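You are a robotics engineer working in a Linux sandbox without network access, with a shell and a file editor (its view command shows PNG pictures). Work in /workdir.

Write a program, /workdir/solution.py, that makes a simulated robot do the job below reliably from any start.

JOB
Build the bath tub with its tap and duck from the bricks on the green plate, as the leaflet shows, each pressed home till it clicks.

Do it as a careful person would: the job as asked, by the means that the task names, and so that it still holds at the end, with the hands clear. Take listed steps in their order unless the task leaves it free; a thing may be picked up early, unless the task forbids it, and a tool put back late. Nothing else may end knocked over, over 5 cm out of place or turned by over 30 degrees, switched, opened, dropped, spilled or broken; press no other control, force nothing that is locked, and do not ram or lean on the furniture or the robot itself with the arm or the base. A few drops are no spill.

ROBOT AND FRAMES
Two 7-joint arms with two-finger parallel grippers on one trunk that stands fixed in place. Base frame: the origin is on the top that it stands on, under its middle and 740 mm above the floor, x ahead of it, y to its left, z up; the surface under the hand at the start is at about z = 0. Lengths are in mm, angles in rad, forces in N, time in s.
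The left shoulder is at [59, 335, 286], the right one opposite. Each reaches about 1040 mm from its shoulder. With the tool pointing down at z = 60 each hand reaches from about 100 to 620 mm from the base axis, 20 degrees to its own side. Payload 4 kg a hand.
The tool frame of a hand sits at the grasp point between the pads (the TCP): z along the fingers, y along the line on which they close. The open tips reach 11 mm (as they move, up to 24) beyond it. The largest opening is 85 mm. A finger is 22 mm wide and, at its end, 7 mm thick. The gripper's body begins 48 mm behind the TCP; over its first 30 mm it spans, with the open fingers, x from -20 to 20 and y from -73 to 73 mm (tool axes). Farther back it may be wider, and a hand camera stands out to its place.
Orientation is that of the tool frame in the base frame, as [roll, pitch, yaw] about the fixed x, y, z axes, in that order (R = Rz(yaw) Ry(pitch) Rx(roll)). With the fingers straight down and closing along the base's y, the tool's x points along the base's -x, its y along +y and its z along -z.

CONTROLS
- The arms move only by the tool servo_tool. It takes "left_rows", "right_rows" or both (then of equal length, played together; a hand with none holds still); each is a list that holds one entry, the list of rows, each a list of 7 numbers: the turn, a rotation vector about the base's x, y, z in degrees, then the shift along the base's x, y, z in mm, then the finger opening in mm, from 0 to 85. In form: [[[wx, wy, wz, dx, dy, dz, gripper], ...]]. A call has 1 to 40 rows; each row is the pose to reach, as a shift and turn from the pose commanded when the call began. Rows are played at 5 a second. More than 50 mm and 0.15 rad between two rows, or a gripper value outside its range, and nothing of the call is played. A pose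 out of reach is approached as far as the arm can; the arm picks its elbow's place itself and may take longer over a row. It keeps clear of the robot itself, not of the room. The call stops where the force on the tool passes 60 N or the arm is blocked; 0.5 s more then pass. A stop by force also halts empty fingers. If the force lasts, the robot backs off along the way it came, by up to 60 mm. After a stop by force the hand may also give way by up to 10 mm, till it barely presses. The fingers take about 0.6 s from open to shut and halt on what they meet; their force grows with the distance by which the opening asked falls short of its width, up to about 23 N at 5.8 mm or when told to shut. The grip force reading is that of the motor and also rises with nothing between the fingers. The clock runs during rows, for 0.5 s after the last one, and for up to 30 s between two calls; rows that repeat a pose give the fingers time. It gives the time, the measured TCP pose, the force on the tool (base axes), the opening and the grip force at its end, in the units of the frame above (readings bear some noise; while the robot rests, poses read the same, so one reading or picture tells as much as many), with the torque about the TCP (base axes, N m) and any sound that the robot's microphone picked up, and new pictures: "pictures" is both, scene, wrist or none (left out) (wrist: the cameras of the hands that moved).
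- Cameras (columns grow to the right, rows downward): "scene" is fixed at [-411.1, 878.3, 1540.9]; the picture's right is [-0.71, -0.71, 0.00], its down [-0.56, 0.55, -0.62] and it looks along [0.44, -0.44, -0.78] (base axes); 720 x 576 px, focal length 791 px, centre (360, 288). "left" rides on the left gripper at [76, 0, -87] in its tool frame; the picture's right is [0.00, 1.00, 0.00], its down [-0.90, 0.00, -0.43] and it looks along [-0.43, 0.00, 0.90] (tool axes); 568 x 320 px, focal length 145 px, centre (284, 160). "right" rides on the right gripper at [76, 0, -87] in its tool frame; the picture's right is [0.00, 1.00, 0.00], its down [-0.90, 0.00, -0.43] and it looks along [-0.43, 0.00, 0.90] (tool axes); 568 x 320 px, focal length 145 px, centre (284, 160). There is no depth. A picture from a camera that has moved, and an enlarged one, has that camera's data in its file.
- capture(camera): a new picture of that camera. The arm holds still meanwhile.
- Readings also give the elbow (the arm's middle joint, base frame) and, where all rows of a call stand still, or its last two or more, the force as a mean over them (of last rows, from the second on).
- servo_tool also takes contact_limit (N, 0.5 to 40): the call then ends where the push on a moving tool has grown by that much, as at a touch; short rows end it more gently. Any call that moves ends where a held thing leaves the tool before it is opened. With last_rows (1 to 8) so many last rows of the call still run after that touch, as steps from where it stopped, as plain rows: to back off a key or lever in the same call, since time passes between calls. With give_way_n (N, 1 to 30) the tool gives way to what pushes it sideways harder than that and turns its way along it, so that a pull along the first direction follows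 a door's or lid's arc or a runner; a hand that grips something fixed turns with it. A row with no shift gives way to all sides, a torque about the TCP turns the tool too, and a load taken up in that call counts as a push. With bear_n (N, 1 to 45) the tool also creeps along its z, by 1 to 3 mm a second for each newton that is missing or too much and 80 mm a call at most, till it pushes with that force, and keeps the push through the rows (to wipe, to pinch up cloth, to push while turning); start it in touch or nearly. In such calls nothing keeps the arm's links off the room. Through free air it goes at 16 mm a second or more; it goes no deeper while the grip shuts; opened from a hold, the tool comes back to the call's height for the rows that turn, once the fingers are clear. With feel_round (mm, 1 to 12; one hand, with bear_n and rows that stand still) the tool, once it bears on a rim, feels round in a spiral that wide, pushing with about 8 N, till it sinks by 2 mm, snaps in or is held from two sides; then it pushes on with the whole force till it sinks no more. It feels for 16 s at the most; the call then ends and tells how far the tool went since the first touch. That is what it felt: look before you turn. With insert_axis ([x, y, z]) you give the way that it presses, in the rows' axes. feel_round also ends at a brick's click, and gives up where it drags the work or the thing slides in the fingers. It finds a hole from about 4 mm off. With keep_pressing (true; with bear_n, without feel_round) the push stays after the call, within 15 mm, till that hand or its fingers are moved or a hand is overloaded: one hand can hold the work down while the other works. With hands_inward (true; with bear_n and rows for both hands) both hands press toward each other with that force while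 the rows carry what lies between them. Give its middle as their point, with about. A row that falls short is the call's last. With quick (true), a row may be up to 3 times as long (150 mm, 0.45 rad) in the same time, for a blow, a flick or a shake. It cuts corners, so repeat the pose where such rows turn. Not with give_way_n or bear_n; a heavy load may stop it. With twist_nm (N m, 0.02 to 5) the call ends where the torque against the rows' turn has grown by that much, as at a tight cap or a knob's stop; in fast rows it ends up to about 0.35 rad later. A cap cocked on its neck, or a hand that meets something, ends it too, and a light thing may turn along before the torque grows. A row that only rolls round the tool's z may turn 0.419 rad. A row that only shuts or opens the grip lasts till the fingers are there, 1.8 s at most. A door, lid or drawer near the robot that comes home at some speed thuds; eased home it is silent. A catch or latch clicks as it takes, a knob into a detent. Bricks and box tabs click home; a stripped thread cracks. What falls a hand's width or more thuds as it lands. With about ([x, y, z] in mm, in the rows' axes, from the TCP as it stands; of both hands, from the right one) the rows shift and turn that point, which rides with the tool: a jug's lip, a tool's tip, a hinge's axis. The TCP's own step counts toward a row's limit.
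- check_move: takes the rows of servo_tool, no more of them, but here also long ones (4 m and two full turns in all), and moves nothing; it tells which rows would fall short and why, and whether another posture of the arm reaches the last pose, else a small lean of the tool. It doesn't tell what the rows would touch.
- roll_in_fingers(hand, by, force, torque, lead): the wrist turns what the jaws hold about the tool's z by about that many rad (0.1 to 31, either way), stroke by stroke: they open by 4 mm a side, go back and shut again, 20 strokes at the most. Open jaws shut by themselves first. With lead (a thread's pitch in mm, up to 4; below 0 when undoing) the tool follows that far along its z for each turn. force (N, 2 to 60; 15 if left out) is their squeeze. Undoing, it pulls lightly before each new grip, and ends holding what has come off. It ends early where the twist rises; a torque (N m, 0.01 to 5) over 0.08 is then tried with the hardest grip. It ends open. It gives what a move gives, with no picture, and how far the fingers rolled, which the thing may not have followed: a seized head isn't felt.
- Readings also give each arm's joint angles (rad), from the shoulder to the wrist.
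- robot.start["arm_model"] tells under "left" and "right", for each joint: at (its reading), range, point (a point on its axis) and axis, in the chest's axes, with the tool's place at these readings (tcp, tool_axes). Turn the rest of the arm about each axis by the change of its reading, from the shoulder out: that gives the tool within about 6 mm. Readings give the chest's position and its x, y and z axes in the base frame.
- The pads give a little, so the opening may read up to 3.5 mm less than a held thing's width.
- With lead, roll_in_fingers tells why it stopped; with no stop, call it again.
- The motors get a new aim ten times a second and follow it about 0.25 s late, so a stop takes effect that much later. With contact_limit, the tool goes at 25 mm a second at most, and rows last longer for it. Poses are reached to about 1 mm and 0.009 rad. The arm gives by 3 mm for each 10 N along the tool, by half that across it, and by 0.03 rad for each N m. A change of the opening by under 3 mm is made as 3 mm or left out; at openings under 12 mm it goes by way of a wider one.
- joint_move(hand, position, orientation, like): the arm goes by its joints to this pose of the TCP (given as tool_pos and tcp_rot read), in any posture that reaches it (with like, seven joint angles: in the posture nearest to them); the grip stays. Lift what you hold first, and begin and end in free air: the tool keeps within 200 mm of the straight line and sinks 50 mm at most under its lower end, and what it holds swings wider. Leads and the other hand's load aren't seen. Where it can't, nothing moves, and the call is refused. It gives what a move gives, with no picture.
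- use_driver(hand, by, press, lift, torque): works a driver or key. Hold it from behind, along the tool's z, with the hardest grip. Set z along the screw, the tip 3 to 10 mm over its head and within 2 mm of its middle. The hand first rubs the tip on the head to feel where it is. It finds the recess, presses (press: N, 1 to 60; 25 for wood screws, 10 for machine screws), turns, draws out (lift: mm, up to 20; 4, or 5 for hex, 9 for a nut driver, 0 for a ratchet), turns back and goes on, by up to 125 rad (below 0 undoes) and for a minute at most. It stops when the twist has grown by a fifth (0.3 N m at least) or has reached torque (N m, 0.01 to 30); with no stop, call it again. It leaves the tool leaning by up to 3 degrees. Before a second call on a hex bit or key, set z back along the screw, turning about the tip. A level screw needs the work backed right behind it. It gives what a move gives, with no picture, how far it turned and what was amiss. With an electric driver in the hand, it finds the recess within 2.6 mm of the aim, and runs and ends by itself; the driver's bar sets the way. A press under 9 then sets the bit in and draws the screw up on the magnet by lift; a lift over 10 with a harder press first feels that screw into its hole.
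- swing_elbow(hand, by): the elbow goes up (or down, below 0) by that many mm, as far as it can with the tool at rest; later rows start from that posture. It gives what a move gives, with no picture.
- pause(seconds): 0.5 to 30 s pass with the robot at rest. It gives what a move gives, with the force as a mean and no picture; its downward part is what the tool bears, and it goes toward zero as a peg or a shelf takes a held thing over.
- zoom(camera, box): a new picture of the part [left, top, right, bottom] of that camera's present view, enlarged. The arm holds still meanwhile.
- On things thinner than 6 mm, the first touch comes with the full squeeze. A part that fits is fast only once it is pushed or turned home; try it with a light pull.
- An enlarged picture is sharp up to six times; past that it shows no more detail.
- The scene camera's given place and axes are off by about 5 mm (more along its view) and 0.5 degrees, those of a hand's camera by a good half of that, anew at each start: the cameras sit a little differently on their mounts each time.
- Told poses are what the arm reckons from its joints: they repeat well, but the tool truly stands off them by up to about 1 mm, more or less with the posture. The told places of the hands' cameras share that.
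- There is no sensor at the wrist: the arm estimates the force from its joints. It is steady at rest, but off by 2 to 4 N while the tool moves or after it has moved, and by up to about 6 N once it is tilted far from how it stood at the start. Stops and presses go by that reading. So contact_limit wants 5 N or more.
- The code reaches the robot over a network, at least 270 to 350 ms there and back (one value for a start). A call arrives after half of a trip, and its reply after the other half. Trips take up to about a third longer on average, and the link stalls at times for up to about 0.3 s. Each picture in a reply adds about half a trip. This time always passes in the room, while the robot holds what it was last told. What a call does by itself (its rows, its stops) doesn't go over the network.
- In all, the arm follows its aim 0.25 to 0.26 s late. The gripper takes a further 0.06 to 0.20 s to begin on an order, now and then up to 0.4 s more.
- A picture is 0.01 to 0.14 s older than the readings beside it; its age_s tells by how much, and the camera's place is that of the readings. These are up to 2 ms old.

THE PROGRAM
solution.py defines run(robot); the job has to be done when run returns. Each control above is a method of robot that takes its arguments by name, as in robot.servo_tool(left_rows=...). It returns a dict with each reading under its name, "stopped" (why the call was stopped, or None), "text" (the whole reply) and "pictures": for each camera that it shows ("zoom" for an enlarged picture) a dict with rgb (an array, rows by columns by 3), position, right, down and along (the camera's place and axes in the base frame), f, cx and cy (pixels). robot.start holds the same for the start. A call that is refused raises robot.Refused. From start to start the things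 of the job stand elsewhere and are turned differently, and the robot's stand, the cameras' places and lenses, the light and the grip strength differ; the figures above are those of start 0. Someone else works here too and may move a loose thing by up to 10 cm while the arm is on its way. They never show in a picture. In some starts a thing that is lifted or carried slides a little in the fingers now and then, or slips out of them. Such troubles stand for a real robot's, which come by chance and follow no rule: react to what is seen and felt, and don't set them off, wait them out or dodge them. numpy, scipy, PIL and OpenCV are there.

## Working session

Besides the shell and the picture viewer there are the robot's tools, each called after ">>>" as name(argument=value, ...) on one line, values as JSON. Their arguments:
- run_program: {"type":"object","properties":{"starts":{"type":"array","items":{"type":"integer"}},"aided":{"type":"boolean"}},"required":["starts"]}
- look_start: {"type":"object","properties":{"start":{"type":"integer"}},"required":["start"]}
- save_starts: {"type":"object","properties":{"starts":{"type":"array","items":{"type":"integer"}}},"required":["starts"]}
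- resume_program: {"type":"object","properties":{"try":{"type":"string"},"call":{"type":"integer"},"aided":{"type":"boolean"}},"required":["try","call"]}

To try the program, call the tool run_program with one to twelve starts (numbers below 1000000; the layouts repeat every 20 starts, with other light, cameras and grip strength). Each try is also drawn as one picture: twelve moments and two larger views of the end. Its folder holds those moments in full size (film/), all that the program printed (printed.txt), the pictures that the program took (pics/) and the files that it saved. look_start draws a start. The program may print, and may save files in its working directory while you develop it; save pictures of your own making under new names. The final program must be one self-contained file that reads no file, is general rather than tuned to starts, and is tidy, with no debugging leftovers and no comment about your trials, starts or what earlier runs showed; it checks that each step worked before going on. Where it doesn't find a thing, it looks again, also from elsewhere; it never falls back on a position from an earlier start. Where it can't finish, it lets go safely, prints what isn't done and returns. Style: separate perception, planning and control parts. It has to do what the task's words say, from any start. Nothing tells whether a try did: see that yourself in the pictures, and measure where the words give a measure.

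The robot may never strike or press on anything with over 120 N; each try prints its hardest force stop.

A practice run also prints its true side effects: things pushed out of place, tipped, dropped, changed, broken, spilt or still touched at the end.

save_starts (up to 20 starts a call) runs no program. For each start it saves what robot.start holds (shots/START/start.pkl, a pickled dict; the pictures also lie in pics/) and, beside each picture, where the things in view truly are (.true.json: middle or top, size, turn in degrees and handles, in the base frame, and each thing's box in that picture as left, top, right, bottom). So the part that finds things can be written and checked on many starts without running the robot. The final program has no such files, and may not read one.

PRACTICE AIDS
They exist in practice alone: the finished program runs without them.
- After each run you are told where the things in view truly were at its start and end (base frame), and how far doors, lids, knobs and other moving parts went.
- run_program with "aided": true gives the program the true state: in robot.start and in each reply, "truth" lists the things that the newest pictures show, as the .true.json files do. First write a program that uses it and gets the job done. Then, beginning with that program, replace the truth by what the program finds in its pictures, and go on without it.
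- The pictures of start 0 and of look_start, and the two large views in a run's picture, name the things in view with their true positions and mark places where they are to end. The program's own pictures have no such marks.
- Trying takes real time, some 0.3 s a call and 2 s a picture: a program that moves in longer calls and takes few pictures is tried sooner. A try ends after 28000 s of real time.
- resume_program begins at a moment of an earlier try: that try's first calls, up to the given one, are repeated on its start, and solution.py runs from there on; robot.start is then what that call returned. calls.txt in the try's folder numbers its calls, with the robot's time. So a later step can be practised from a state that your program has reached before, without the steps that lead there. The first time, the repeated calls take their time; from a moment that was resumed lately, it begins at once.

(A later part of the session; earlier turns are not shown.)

```bash
cd /workdir; cat dev/src/d_control.py; cat dev/x_tumble.py; cat dev/make.sh; cat dev/rec.sh
```

```text
# ======================================================================================
# Control
# ======================================================================================

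class Setback(Exception):
    """A step did not work. The job takes stock and tries again."""


@dataclass
class Load:
    """The piece in a hand."""
    kind: Kind
    hold: np.ndarray      # its pose in the tool frame
    width: float
    fallen: bool          # it takes that pose only as it settles


class Arm:
    """One arm with its gripper and its camera."""

    TILE = np.array([142, 80])                  # the part of the camera's picture that one enlargement takes
    NEAR_TILES = [(213, 72), (213, 144)]        # between and before the fingers
    FAR_TILES = [(left, top) for left in (146, 280) for top in (0, 72, 144)]

    def __init__(self, robot, side):
        self.robot, self.side = robot, side
        self.reach = Reach(robot.start, side)
        self.clicks = 0           # joints heard to go home, less those heard to come apart
        self.mount = np.eye(4)
        self.load = None
        self._read(robot.start)
        self.asked_opening = min(85.0, self.opening)

    def _read(self, reply):
        heard = str(reply.get("heard", ""))
        self.clicks += heard.count("click") - heard.count("pop")
        if f"{self.side}_tool_pos" in reply:
            turn = Rotation.from_euler("xyz", reply[f"{self.side}_tcp_rot"]).as_rotvec()
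            self.pose = pose_of(reply[f"{self.side}_tool_pos"], turn)
            self.force = np.array(reply[f"{self.side}_ft_force"], float)
            self.opening = float(np.clip(reply[f"{self.side}_opening"], 0, 85))
            self.joints = reply[f"{self.side}_joint angles"]

    def _call(self, name, **arguments):
        try:
            reply = getattr(self.robot, name)(**arguments)
        except self.robot.Refused as refusal:
            raise Setback(f"the {self.side} arm refused a call: {refusal}") from refusal
        self._read(reply)
        return reply

    def _rows(self, rows, **options):
        """Plays rows of turn and shift. Tells whether they ran to their end."""
        rows = [[*map(float, row), float(self.asked_opening)] for row in rows]
        reply = self._call("servo_tool", **{f"{self.side}_rows": [rows]}, **options)
        if self.load and not self.holds(self.load.width):
            kind, self.load = self.load.kind, None
            raise Setback(f"the {kind.name} slipped out of the fingers")
        return not reply["stopped"]

    def holds(self, width):
        return -4.5 < self.opening - width < 3

    def follow(self, poses, **options):
        """Moves through poses, one to a row. Tells whether the last was reached without a stop."""
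        poses = [*poses, poses[-1]]
        while poses:
            turns = (rotvec_of(pose @ inverse(self.pose)) for pose in poses[:40])
            rows = [[*np.degrees(turn), *(pose[:3, 3] - self.pose[:3, 3])]
                    for pose, turn in zip(poses, itertools.takewhile(lambda turn: np.linalg.norm(turn) < 2.7, turns))]
            if not (self._rows(rows, **options) and within(self.pose, poses[len(rows) - 1], 7, 0.06)):
                return False
            poses = poses[len(rows):]
        return True

    def go(self, goal, step=15.0, **options):
        return self.follow(straight(self.pose, goal, step), **options)

    def feel_to(self, goal, step, limit):
        """Goes to a goal unless it touches something. A stop is believed once the next go gets no farther."""
        for _ in range(4):
            start = self.pose
            if self.go(goal, step, contact_limit=limit):
                return True
            if within(self.pose, start, 2, 0.02):
                break
        return False

    def settle(self, goal):
        """Comes down onto a near goal from straight above, since the arm leaves out steps of under a millimetre."""
        above = raised(goal, max(3.0, self.pose[2, 3] - goal[2, 3]))
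        poses = [*straight(self.pose, above, 6), *straight(above, goal, 4)]
        return self.follow(poses, **({"contact_limit": 8} if len(poses) > 3 else {}))

    def shift(self, step):
        return self.go(pose_of(step) @ self.pose)

    def rise(self, height):
        return self.shift((0, 0, height))

    def _swing_to(self, goal):
        """With the hand high up: goes to a pose by the joints, in the arm's plainest posture."""
        with contextlib.suppress(Setback):
            self._call("joint_move", hand=self.side, position=goal[:3, 3].tolist(), like=self.reach.plain_posture(goal),
                       orientation=Rotation.from_matrix(goal[:3, :3]).as_euler("xyz").tolist())

    def untwist(self):
        """Undoes the twist that the upper arm gathers as it moves about."""
        if abs(self.joints[2]) > 1.0:
            self._swing_to(self.pose)

    def unwind(self):
        """Frees a wrist that has come to the end of its range."""
        if max(abs(self.joints[4]), abs(self.joints[6])) > 2.9:
            self.rise(self.reach.rest[2, 3] - self.pose[2, 3])
            if self.pose[2, 3] > self.reach.rest[2, 3] - 100:
                self._swing_to(self.reach.rest)

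    def grip(self, opening):
        self.asked_opening = opening
        self._rows([np.zeros(6)] * 2)

    def release(self, gap):
        width, self.load = self.load.width, None
        self.grip(min(85.0, width + gap))

    def press(self, limit, enough):
        """Pushes down in short steps until `enough(sink, push)` or the push reaches `limit`; then eases off.

        An arm that gives under a load also strays outward, so its aim is led a little inward.
        """
        start, idle, depth, push = self.pose[2, 3], self.force[2], 0.0, 0.0
        inward = self.reach.shoulder[:2] - self.pose[:2, 3]
        way = np.array([0, 0, 0, *(0.13 * inward / np.linalg.norm(inward)), -1])
        while push < limit - 1.5 and depth < limit:
            step = float(np.clip((limit - push) / 4, 2, 6))
            count = math.ceil(step / 1.2)
            if not self._rows([way * step * min(k, count) / count for k in range(1, count + 2)]):
                return
            depth, push = depth + step, self.force[2] - idle
            if enough(start - self.pose[2, 3], push):
                break
        spring = depth - (start - self.pose[2, 3])
        self._rows([-way * spring * share for share in (0.4, 0.8, 1, 1)])

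    def _view(self, picture):
        screens = [(self.pose, low - 1.5, high + 1.5) for low, high in hand_boxes(self.opening)[:-1]]
        return View(picture, self.mount, screens)

    def look(self, tiles=NEAR_TILES):
        boxes = [[*corner, *map(int, corner + self.TILE)] for corner in tiles]
        return [self._view(self._call("zoom", camera=self.side, box=box)["pictures"]["zoom"]) for box in boxes]

    def look_wide(self):
        return self._view(self._call("capture", camera=self.side)["pictures"][self.side])



def _truths(job):
    seen = {}
    for arm in job.arms:
        arm.look_wide()
        for t in _S["truth"]: seen[t["name"], tuple(np.round(np.array(t["centre"]) / 6))] = t
    _log("TRUTH", [(t["name"][:22], t["centre"], t["tilt"]) for t in seen.values() if t["tilt"] > 20 and "leaflet" not in t["name"]])

def _tumble(job, piece, want, rng, onwork):
    global release_cost
    world, cost, fallen = job.world, release_cost, Piece.fallen
    Piece.fallen = property(lambda self: True)
    release_cost = lambda kind, pose: 30 * abs(pose[2, 2] - want) + (0 if kind.cols < 8 else 30 * abs(pose[2, 0]))
    try:
        grasp = best_grasp(world, job.arms, [piece], False)
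        if grasp is None: return
        arm = grasp.arm
        job.travel(arm, grasp.hover, grasp.opening); job.pick(grasp)
        spot, lift = plan_set_down(world, job.arms, arm, piece.kind, grasp.hold, grasp.width), 2 if want > -0.2 else 15
        for _ in range(80 if onwork else 0):
            p = apply(world.work, [rng.uniform(-95, 95), rng.uniform(-50, 50), 0]); cand = pose_of((*p[:2], 0), (0, 0, rng.uniform(-3, 3)))
            h = world.heights(grow=5, grow_work=5); tool = cand @ inverse(grasp.hold)
            up = 8 - min(clearance(h, tool, hand_points(round(grasp.width + 14))), clearance(h, cand, footprint(piece.kind, 5)))
            if arm.reach.strain(raised(tool, up), raised(tool, up + 60)) < 1.5:
                spot, lift = raised(cand, up), 1; break
        if spot is None: raise Setback("no spot")
        tool = raised(spot, lift) @ inverse(grasp.hold)
        job.travel(arm, raised(tool, 40)); arm.feel_to(tool, 15, 8)
        _log("DROP", piece.kind.name, want, lift, _p(spot)); arm.release(14); arm.shift(-50 * downhill(arm.pose[:3, 1]))
        world.pieces.append(Piece(piece.kind, spot))
    except Setback as e:
        for arm in job.arms:
            if arm.load: arm.release(14)
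    finally:
        release_cost, Piece.fallen = cost, fallen

def run(robot):
    job = Job(robot); _S["job"] = job; world = job.world
    rng = np.random.default_rng(int(abs(robot.start["left_tool_pos"][0] * 1000 + robot.start["truth"][0]["centre"][0] * 7 + robot.start["truth"][1]["centre"][1])))
    try:
        count = int(rng.choice([0, 1, 3, 4]))
        job.take_stock()
        while world.built < count:
            try: job.advance()
            except Setback: job.take_stock()
        for round_ in range(3):
            _log("######## round", round_)
            todo = [p for p in world.pieces if not p.fallen]; rng.shuffle(todo)
            for k, piece in enumerate(todo[:2]):
                _tumble(job, piece, rng.choice([-0.35, 0.1, 0.3]), rng, k == 1 and rng.random() < 0.5)
            _log("######## recover"); world.tried.clear()
            for tries in range(6):
                try:
                    if tries == 0: job.go_to_lookouts(*LOOKOUTS[0]); _truths(job)
                    job.take_stock()
                    if not any(p.fallen or world.on_work(p) for p in world.pieces):
                        _log("######## RECOVERED" if not world.missing else "######## LOST", tries); break
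                    while any(p.fallen or world.on_work(p) for p in world.pieces) and tries < 99:
                        before = list(world.pieces); built = world.built
                        job.advance()
                        if any(p in world.pieces for p in before if p.fallen) and not any(p not in world.pieces for p in before if p.fallen or world.on_work(p)): break
                except Setback: pass
            else: _log("######## FAILED")
        job.go_to_lookouts(*LOOKOUTS[0]); _truths(job)
    except Exception: _log(traceback.format_exc()); raise
    _log("END")
#!/bin/bash
# make.sh [final] : joins the sources into solution.py (with dev logging unless "final")
cd /workdir
cat dev/src/*.py > /tmp/sol.py
if [ "$1" != final ]; then cat dev/debug.py >> /tmp/sol.py; [ -n "$1" ] && cat "$1" >> /tmp/sol.py; fi
python -m py_compile /tmp/sol.py && cp /tmp/sol.py solution.py && wc -l solution.py
#!/bin/bash
# rec.sh RUN_startS : recovery summary
awk '/######## recover/{on=1} /######## round/{on=0} /######## [RLF]/{print} on && /TRUTH|INSPECT|FALLEN|SETBACK|set down at|stopped|joint_move|plan /{print}' /workdir/runs/$1/log.txt | sed -e 's/stopped in row.*changed by as much.*/TOUCH/' -e 's/two-by-/2x/g; s/ brick//g; s/ building//g' | grep -v "o0.0.*TOUCH" | cut -c1-${2:-170}
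```

```bash
cd /workdir; cat dev/t_fall.py; cat dev/debug.py; cat dev/lib.py; ls runs | tail -20; df -h /workdir | tail -1
```

```text
exec(open('/workdir/dev/lib.py').read())
import pickle,time
cv2.setNumThreads(1)
rng=np.random.default_rng(1); neg=sys.argv[1]=='neg'
for s in sys.argv[2:]:
    d=pickle.load(open(f'/workdir/runs/020_start{s}/data.pkl','rb')); w=World(); w.work=d['work']; w.built=d['built']
    for i,(t,looks) in enumerate(d['near']):
        if len(looks)<2: continue
        k=kind_of(t); c=np.array(t['centre'],float)
        others=[(pose_of(u['centre']),-np.array([22,22,16.]),np.array([22,22,16.])) for u in d['truth'] if kind_of(u) and (neg or u is not t and u['tilt']<20)]
        looks=[screened([unpack(v) for v in l],w.work_screens()+others) for l in looks]
        if neg:
            k=[PIPE,WHITE_2,SPOUT,WATER,WHITE_4][i%5]; a=rng.uniform(0,6.3); c=c+[60*math.cos(a),60*math.sin(a),0]
        spot=np.array([*(c[:2]+rng.uniform(-25,25,2)),3.0]); t0=time.time()
        p=find_fallen(looks,k,spot)
        print(s,i,k.name[:18].ljust(18),f"tilt {t['tilt']:.0f} ->",p and f"{math.degrees(math.acos(p.pose[2,2])):.0f} d{np.round(corners_of(k,p.pose).mean(axis=0)-c).astype(int)} z{c[2]:.0f} {p.score:.2f} inwork={w.in_work(p)}",f"{time.time()-t0:.1f}s",flush=True)


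# ---------------------------------------------------------------- dev logging (not in the final file)
import functools, time, traceback, pickle
np.set_printoptions(precision=2, suppress=True, linewidth=220)
_LOG = open("log.txt", "w"); _S = dict(n=0, clock=0, pics=0, truth=None, job=None)
def _log(*a): print(f"[{_S['n']} {_S['clock']:.0f}s p{_S['pics']}]", *a, file=_LOG, flush=True)
def _p(pose): return f"{np.round(pose[:3,3],1).tolist()} yaw{math.degrees(yaw_of(pose)):.1f} t{math.degrees(tilt_of(pose)):.1f}"
def _d(a, b):
    o = inverse(b) @ a
    return f"{np.round(o[:3,3],2).tolist()} r{np.round(np.degrees(rotvec_of(o)),2).tolist()}"
def _wrap(owner, name, before=None, after=None):
    get = (lambda: owner[name]) if isinstance(owner, dict) else (lambda: getattr(owner, name))
    f = get()
    @functools.wraps(f)
    def g(*a, **k):
        if before: before(*a, **k)
        try: r = f(*a, **k)
        except Setback as e:
            if not getattr(e, "logged", 0): e.logged = 1; _log("SETBACK in", name, ":", e)
            raise
        if after: after(r, *a, **k)
        return r
    owner.__setitem__(name, g) if isinstance(owner, dict) else setattr(owner, name, g)
def _after_call(r, arm, name, **k):
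    _S["n"] += 1; _S["clock"] = r.get("clock", _S["clock"])
    if r.get("truth"): _S["truth"] = r["truth"]
    if name == "servo_tool":
        rows = k[arm.side + "_rows"][0]
        _log(f"  . {arm.side[0]} {len(rows)}r {np.round(rows[-1][3:6],1).tolist()} -> {_p(arm.pose)} F{arm.force} o{arm.opening:.1f} g{r.get(arm.side+'_grasp_force')}",
             r.get("stopped") or "", r.get("heard") or "", (np.round(arm.joints, 1).tolist() if len(rows) > 12 else ""))
    elif name == "joint_move":
        _log("  . joint_move", arm.side, _p(arm.pose), np.round(arm.joints, 1).tolist(), r.get("stopped") or "")
    else:
        _S["pics"] += 1
        if r.get("heard"): _log("  . heard", r["heard"])
_wrap(Arm, "_call", after=_after_call)
def _fit(r, *a, **k): _S["fit"] = r
_wrap(globals(), "fit_edges", after=_fit)
_wrap(globals(), "track_work", after=lambda r, v, b, last: _log("  work", None if r is None else (_p(r) + " moved " + _d(r, last)), f"{_S['fit'].studs:.2f}/{_S['fit'].outline:.2f} n{_S['fit'].samples}"))
_wrap(globals(), "track_piece", after=lambda r, v, kind, guess: _log("  piece", None if r is None else _d(r.pose, guess), f"{_S['fit'].studs:.2f}/{_S['fit'].outline:.2f} n{_S['fit'].samples}"))
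_wrap(globals(), "solve_mount", after=lambda r, s, h: _log("MOUNT", _d(r[0], np.eye(4)), "plate", _p(r[1]), f"misfit {r[2]:.2f}"))
_wrap(globals(), "plan_grasp", after=lambda g, *a: _log("plan", g and f"{g.arm.side} {g.piece.kind.name} at {_p(g.piece.pose)} s{g.piece.score:.2f} {"FALLEN w%.0f" % g.width if g.piece.fallen else ""} direct={g.direct} open{g.opening} tool {_p(g.tool)}"))
_wrap(globals(), "plan_set_down", after=lambda p, *a: _log("set down at", p is not None and _p(p)))
def _survey(r, job, shots):
    w = job.world
    _log("SURVEY work", _p(w.work), "board", None if w.board is None else w.board.round().tolist(), "missing", [k.name for k in w.missing])
    for p in w.pieces: _log("     -", p.kind.name, _p(p.pose), f"{p.score:.2f}")
_wrap(Job, "read_survey", after=_survey)
_wrap(Job, "inspect", before=lambda job, spot: _log("INSPECT", np.round(spot), "for", [k.name for k in job.world.missing]))
_wrap(globals(), "find_fallen", after=lambda p, looks, kind, spot: p and _log("  FALLEN", kind.name, np.round(p.middle, 1), "up", p.pose[2, :3], f"{p.score:.2f}"))
_wrap(Job, "sight", after=lambda r, job, arm: _log("  sight: piece in target", _d(arm.pose @ arm.load.hold, job.world.target), "tips in piece", apply(inverse(arm.load.hold), [0, 0, tip_reach(arm.load.width)])))
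_wrap(Job, "advance", before=lambda job: _log(f"===== {job.world.built} {MODEL[job.world.built][0].name}"))
_wrap(Job, "secure", before=lambda job, *a: _log("secure; clicks", job.clicks), after=lambda r, job, *a: _log("built", job.world.built))
_wrap(Arm, "press", before=lambda arm, limit, e: _log("press", limit))
for _n in ("take_stock", "pick", "place", "set_down", "push_home", "approach", "calibrate"):
    _wrap(Job, _n, before=functools.partial(lambda n, *a, **k: _log(n), _n))
def _before_release(arm, gap):
    job = _S["job"]
    if BIAS and job.unchecked and job.clicks:
        try:
            job.sight.__wrapped__(job, arm)
            t = job.world.target; o = inverse(t) @ arm.pose @ arm.load.hold
            _log("BIAS", arm.side, job.world.built, _d(arm.pose @ arm.load.hold, t), "camera at", round(math.degrees(yaw_of(inverse(t) @ arm.pose))))
        except Setback: pass
BIAS = False
_wrap(Arm, "release", before=_before_release)
_wrap(Job, "build", before=lambda job: _S.update(job=job))
_run = run
def run(robot):
    t = time.time()
    try: _run(robot)
    except Exception: _log(traceback.format_exc()); raise
    _log("END real", round(time.time() - t), "cpu", round(time.process_time()))
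import sys,glob,json,re,os
sys.path.insert(0,'/workdir/dev')
import numpy as np, cv2
from PIL import Image
src=''.join(open(f).read() for f in sorted(glob.glob('/workdir/dev/src/*.py')))
exec(compile(src,'/tmp/joined.py','exec'),globals()); open('/tmp/joined.py','w').write(src)
def pic(path):
    d=json.load(open(path[:-4]+'.json')); d={k:np.array(v) if isinstance(v,list) else v for k,v in d.items()}
    d['rgb']=np.array(Image.open(path).convert('RGB')); return d
def save(ims,cols,path='/tmp/m0.png',scale=1):
    h=max(i.shape[0] for i in ims); w=max(i.shape[1] for i in ims); rows=(len(ims)+cols-1)//cols
    out=np.zeros((rows*h,cols*w,3),np.uint8)
    for k,i in enumerate(ims):
        if i.ndim==2: i=np.dstack([i]*3)
        out[(k//cols)*h:(k//cols)*h+i.shape[0],(k%cols)*w:(k%cols)*w+i.shape[1]]=np.clip(i,0,255)
    if scale!=1: out=cv2.resize(out,None,fx=scale,fy=scale,interpolation=cv2.INTER_AREA)
    Image.fromarray(out).save(path)
def stitch(ps):
    x0=[-p['cx'] for p in ps]; y0=[-p['cy'] for p in ps]; X=min(x0); Y=min(y0)
    out=np.zeros((int(round(max(y0)-Y))+320,int(round(max(x0)-X))+568,3),np.uint8)
    for p,x,y in zip(ps,x0,y0): out[int(round(y-Y)):int(round(y-Y))+320,int(round(x-X)):int(round(x-X))+568]=p['rgb']
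    return dict(ps[0],rgb=out,cx=-X,cy=-Y)
def pics(run):
    d=f'/workdir/runs/{run}/pics/'
    return [d+f for f in sorted(os.listdir(d),key=lambda f:int(f.split('_')[0])) if f.endswith('.png') and not f.startswith('000')]
def draw(view,parts,pose,scale=2):
    im=cv2.resize(view.rgb,None,fx=scale,fy=scale,interpolation=cv2.INTER_CUBIC).clip(0,255).astype(np.uint8)
    rows=visible_edges(view,parts,pose)
    for p in (view.project(apply(pose,rows[:,:3]))+.5)*scale-.5: cv2.circle(im,tuple(np.round(p*8).astype(int)),8,(0,255,0),-1,cv2.LINE_AA,3)
    return im
def mounts(run):
    out=[]
    for l in open(f'/workdir/runs/{run}/log.txt'):
        m=re.search(r'MOUNT (\[.*?\]) r(\[.*?\])',l)
        if m: out.append(pose_of(eval(m.group(1)),np.radians(eval(m.group(2)))))
    return dict(r=out[0],l=out[1])
def tool_at(run,call):
    last=None
    for l in open(f'/workdir/runs/{run}/log.txt'):
        m=re.match(r'\[(\d+) .*?\]   \. ([lr]) .*? -> (\[.*?\]) yaw(\S+) .* o(\S+) ',l)
        if m and int(m.group(1))<=call: last=m
    return last.group(2),float(last.group(5))
CAM=np.eye(4); CAM[:3,:3]=np.array([[0,1,0],[-0.9,0,-0.43],[-0.43,0,0.9]]).T; CAM[:3,:3]=Rotation.from_matrix(CAM[:3,:3]).as_matrix(); CAM[:3,3]=[76,0,-87]
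def views_at(run,call,ordinals):
    side,op=tool_at(run,call); P=pics(run); vs=[]
    for i in ordinals:
        p=pic(P[i-1]); tool=View(p).told@inverse(CAM)
        vs.append(View(p,mounts(run)[side],[(tool,lo-1.5,hi+1.5) for lo,hi in hand_boxes(op)[:-1]]))
    return vs,tool
def show(p): return f"{np.round(p[:3,3],2).tolist()} r{np.round(np.degrees(rotvec_of(p)),1).tolist()}"
def unpack(d):
    v=View.__new__(View); v.__dict__.update(d); v.rgb=v.rgb.astype(np.float32); return v
NAMES={'pink round':FOOT,'white two-by-eight':WHITE_8,'white two-by-four':WHITE_4,'white two-by-two':WHITE_2,'light blue':WATER,'grey round':PIPE,'grey two-by-three':SPOUT,'yellow two-by-three':BODY,'orange':BEAK,'yellow two-by-two':HEAD}
def kind_of(t): return next((k for n,k in NAMES.items() if t['name'].startswith(n)),None)
def crop(views,point,half=60,out=200):
    v=views[0]; p=stitch([dict(rgb=w.rgb.astype(np.uint8),cx=w.centre[0]+.5,cy=w.centre[1]+.5) for w in views]); px=v.project(np.array(point,float))-v.centre+[p['cx'],p['cy']]
    s=half/v.pixel_size(np.array(point,float))*2/out
    return cv2.warpAffine(p['rgb'],np.array([[s,0,px[0]-s*out/2],[0,s,px[1]-s*out/2]]),(out,out),flags=cv2.WARP_INVERSE_MAP|cv2.INTER_LINEAR)
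019_start302
019_start304
019_start306
019_start309
019_start312
019_start314
019_start316
019_start317
020_start103
020_start105
020_start108
020_start110
020_start111
020_start113
021_start100
021_start101
021_start104
021_start107
021_start112
021_start116
/dev/vda        252G  5.3G   76G   7% /
```

```bash
cd /workdir; dev/rec.sh 021_start112 200 | head -80
```

```text
[111 202s p56] TRUTH [('white 2xtwo', [407.0, 200.0, 22.0], 90)]
[146 249s p84]   . joint_move right [300.0, -400.2, 299.9] yaw-51.3 t0.4 [-0.4, -0.1, -0.0, 2.0, -0.0, 1.3, -0.6] 
[176 277s p112] INSPECT [420. 188.] for ['white 2x2']
[183 313s p116]   FALLEN white 2x2 [409.6 199.2  22.7] up [-0.01  1.    0.  ] 0.64
[183 313s p116] plan left white 2x2 at [419.0, 200.9, 22.7] yaw-79.7 t89.9 s0.64 FALLEN w24 direct=False open38 tool [409.6, 199.2, 49.4] yaw-79.7 t0.1
[188 327s p116] set down at [410.0, 200.0, 6.0] yaw-139.7 t0.0
[192 340s p116]   . l 12r [0.4, 0.4, -20.4] -> [424.0, 184.1, 45.0] yaw-139.7 t46.1 F[-2.2  0.7 -1. ] o23.0 g21.0 TOUCH
[227 372s p144] ######## RECOVERED 1
[257 470s p146] TRUTH [('white 2xeight bri', [406.0, 260.0, 28.0], 170), ('white 2xfour bric', [446.0, -189.0, 18.0], 180)]
[321 538s p202] INSPECT [394. 318.] for ['white 2x8', 'white 2x4', 'white 2x2']
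[328 573s p206]   FALLEN white 2x8 [401.8 274.9  27.4] up [ 0.17  0.   -0.99] 0.53
[328 573s p206]   FALLEN white 2x4 [397.7 289.9  24.8] up [-0.17 -0.   -0.99] 0.58
[328 573s p206]   FALLEN white 2x2 [393.6 305.   22.3] up [-0.    0.16 -0.99] 0.54
[328 573s p206] INSPECT [426. 210.] for ['white 2x8', 'white 2x4']
[334 610s p210]   FALLEN white 2x4 [413.8 229.3  35.2] up [ 0.17  0.01 -0.99] 0.63
[334 610s p210] INSPECT [354.  39.] for ['white 2x8']
[341 653s p214] INSPECT [294.  61.] for ['white 2x8']
[347 694s p218] INSPECT [414.  17.] for ['white 2x8']
[354 732s p222] INSPECT [ 468. -174.] for ['white 2x8']
[361 779s p226] INSPECT [ 430. -202.] for ['white 2x8']
[367 806s p230] INSPECT [302. 800.] for ['white 2x8']
[374 840s p234] INSPECT [340. 256.] for ['white 2x8']
[380 868s p238] INSPECT [328. 482.] for ['white 2x8']
[386 895s p242] INSPECT [ 182. -636.] for ['white 2x8']
[393 924s p246] plan left white 2x4 at [413.5, 230.9, 44.6] yaw-74.7 t9.9 s0.63 FALLEN w32 direct=False open46 tool [418.1, 214.6, 53.3] yaw-75.4 t40.0
[400 963s p246] set down at [330.0, -140.0, 6.0] yaw-135.2 t0.0
[401 967s p246]   . l 14r [0.0, 0.0, 12.2] -> [417.9, 214.3, 89.4] yaw-75.3 t0.3 F[0.4 0.4 0.1] o0.0 g16.4 stopped in row 14 (left hand): the held thing left the tool; the commanded pose is now the me
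[401 967s p246] SETBACK in set_down : the white 2x4 slipped out of the fingers
[452 1040s p288]   . joint_move right [329.7, -189.9, 291.1] yaw34.4 t0.2 [0.1, 0.0, -0.4, 1.9, 0.0, 1.2, 0.1] 
[466 1040s p302] INSPECT [438. 172.] for ['white 2x8', 'white 2x4', 'white 2x2']
[473 1073s p306] INSPECT [408. 272.] for ['white 2x8', 'white 2x4', 'white 2x2']
[479 1106s p310]   FALLEN white 2x8 [416.2 230.   33.2] up [ 0.27  0.07 -0.96] 0.46
[479 1106s p310]   FALLEN white 2x4 [411.1 247.   28.3] up [ 0.26  0.07 -0.96] 0.58
[479 1106s p310]   FALLEN white 2x2 [406.6 261.7  24.2] up [-0.07  0.26 -0.96] 0.54
[479 1106s p310] INSPECT [353.  39.] for ['white 2x8', 'white 2x4']
[485 1138s p314] INSPECT [293.  61.] for ['white 2x8', 'white 2x4']
[491 1178s p318] INSPECT [413.  17.] for ['white 2x8', 'white 2x4']
[499 1223s p322] INSPECT [ 468. -174.] for ['white 2x8', 'white 2x4']
[507 1277s p326]   FALLEN white 2x4 [ 446.2 -190.    20.5] up [ 0.   -0.01 -1.  ] 0.63
[507 1277s p326] INSPECT [ 430. -204.] for ['white 2x8']
[515 1323s p330] INSPECT [300. 800.] for ['white 2x8']
[522 1370s p334] INSPECT [340. 258.] for ['white 2x8']
[529 1406s p338] INSPECT [326. 480.] for ['white 2x8']
[537 1446s p342] INSPECT [ 182. -634.] for ['white 2x8']
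[544 1479s p346] plan left white 2x2 at [406.6, 264.3, 33.5] yaw15.6 t15.5 s0.54 FALLEN w32 direct=False open46 tool [410.6, 251.0, 37.8] yaw-77.8 t40.2
[551 1522s p346] set down at [310.0, -160.0, 6.0] yaw-47.5 t0.0
[556 1538s p346]   . l 12r [0.2, -0.5, -20.6] -> [324.1, -147.4, 31.6] yaw-138.0 t70.2 F[ 1.8  1.  -1.5] o31.7 g20.9 TOUCH
[558 1542s p346] plan left white 2x4 at [446.1, -189.9, 30.1] yaw-150.0 t0.7 s0.63 FALLEN w32 direct=False open46 tool [442.1, -192.2, 35.3] yaw-149.5 t40.0
[565 1560s p346] set down at [410.0, -200.0, 6.0] yaw-119.7 t0.0
[570 1576s p346]   . l 11r [0.3, -0.3, -19.7] -> [419.0, -184.4, 38.9] yaw-119.9 t70.5 F[ 1.6  0.8 -1.4] o31.7 g21.3 TOUCH
[624 1661s p388]   . joint_move right [330.7, -188.9, 289.9] yaw34.2 t0.3 [0.2, 0.0, -0.2, 1.9, 0.0, 1.2, 0.1] 
[638 1661s p402] INSPECT [300. 800.] for ['white 2x8']
[646 1703s p406] INSPECT [ 306. -174.] for ['white 2x8']
[653 1737s p410] INSPECT [353.  39.] for ['white 2x8']
[660 1774s p414] INSPECT [293.  61.] for ['white 2x8']
[666 1814s p418] INSPECT [413.  17.] for ['white 2x8']
[673 1850s p422] INSPECT [328. 482.] for ['white 2x8']
[681 1897s p426] INSPECT [338. 256.] for ['white 2x8']
[687 1923s p430] INSPECT [ 182. -636.] for ['white 2x8']
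[695 1957s p434] INSPECT [232. 268.] for ['white 2x8']
[705 1997s p438] INSPECT [232. 404.] for ['white 2x8']
[713 2033s p442] INSPECT [448. 172.] for ['white 2x8']
[719 2060s p446] ######## LOST 2
[733 2123s p446]   . joint_move left [289.3, 270.0, 343.4] yaw-0.4 t0.2 [0.2, -0.2, -0.1, 1.9, -0.0, 1.4, -0.2] 
[736 2127s p448] TRUTH [('white 2xeight bri', [235.0, -175.0, 18.0], 179), ('white 2xfour bric', [475.0, 169.0, 18.0], 180)]
[800 2197s p504] INSPECT [470. 144.] for ['white 2x8', 'white 2x4']
[807 2234s p508]   FALLEN white 2x4 [475.8 168.   20.8] up [ 0.01 -0.02 -1.  ] 0.57
[807 2234s p508] INSPECT [486. 188.] for ['white 2x8']
[813 2267s p512] INSPECT [353.  39.] for ['white 2x8']
[820 2315s p516] INSPECT [293.  61.] for ['white 2x8']
[826 2356s p520] INSPECT [413.  17.] for ['white 2x8']
[833 2392s p524] INSPECT [ 286. -170.] for ['white 2x8']
[839 2432s p528]   FALLEN white 2x8 [ 250.8 -174.7   20.6] up [ 0.    0.06 -1.  ] 0.49
[839 2432s p528] plan left white 2x4 at [475.6, 168.2, 30.4] yaw-117.5 t1.4 s0.57 FALLEN w32 direct=False open46 tool [471.5, 160.7, 40.2] yaw-116.4 t40.0
[845 2467s p528] set down at [370.0, -380.0, 0.0] yaw-116.6 t0.0
[849 2482s p528]   . l 12r [0.1, 0.0, -20.8] -> [380.4, -359.5, 34.8] yaw-117.3 t70.2 F[ 2.1  1.6 -0.4] o31.7 g21.1 TOUCH
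[851 2485s p528] plan right white 2x8 at [250.8, -174.2, 30.2] yaw4.6 t3.5 s0.49 FALLEN w32 direct=False open46 tool [265.4, -172.5, 38.1] yaw1.7 t40.1
[859 2514s p528] set down at [370.0, 140.0, 6.0] yaw151.6 t0.0
[862 2528s p528]   . r 4r [-0.3, 1.0, -39.8] -> [389.5, 130.3, 99.0] yaw151.6 t60.1 F[ 0.6 -2.4  1.7] o32.0 g20.8 TOUCH
[863 2530s p528]   . r 2r [-0.2, -0.7, -7.0] -> [389.9, 129.9, 98.8] yaw151.8 t60.5 F[ 0.9 -3.1  1.1] o32.0 g20.6 TOUCH
```

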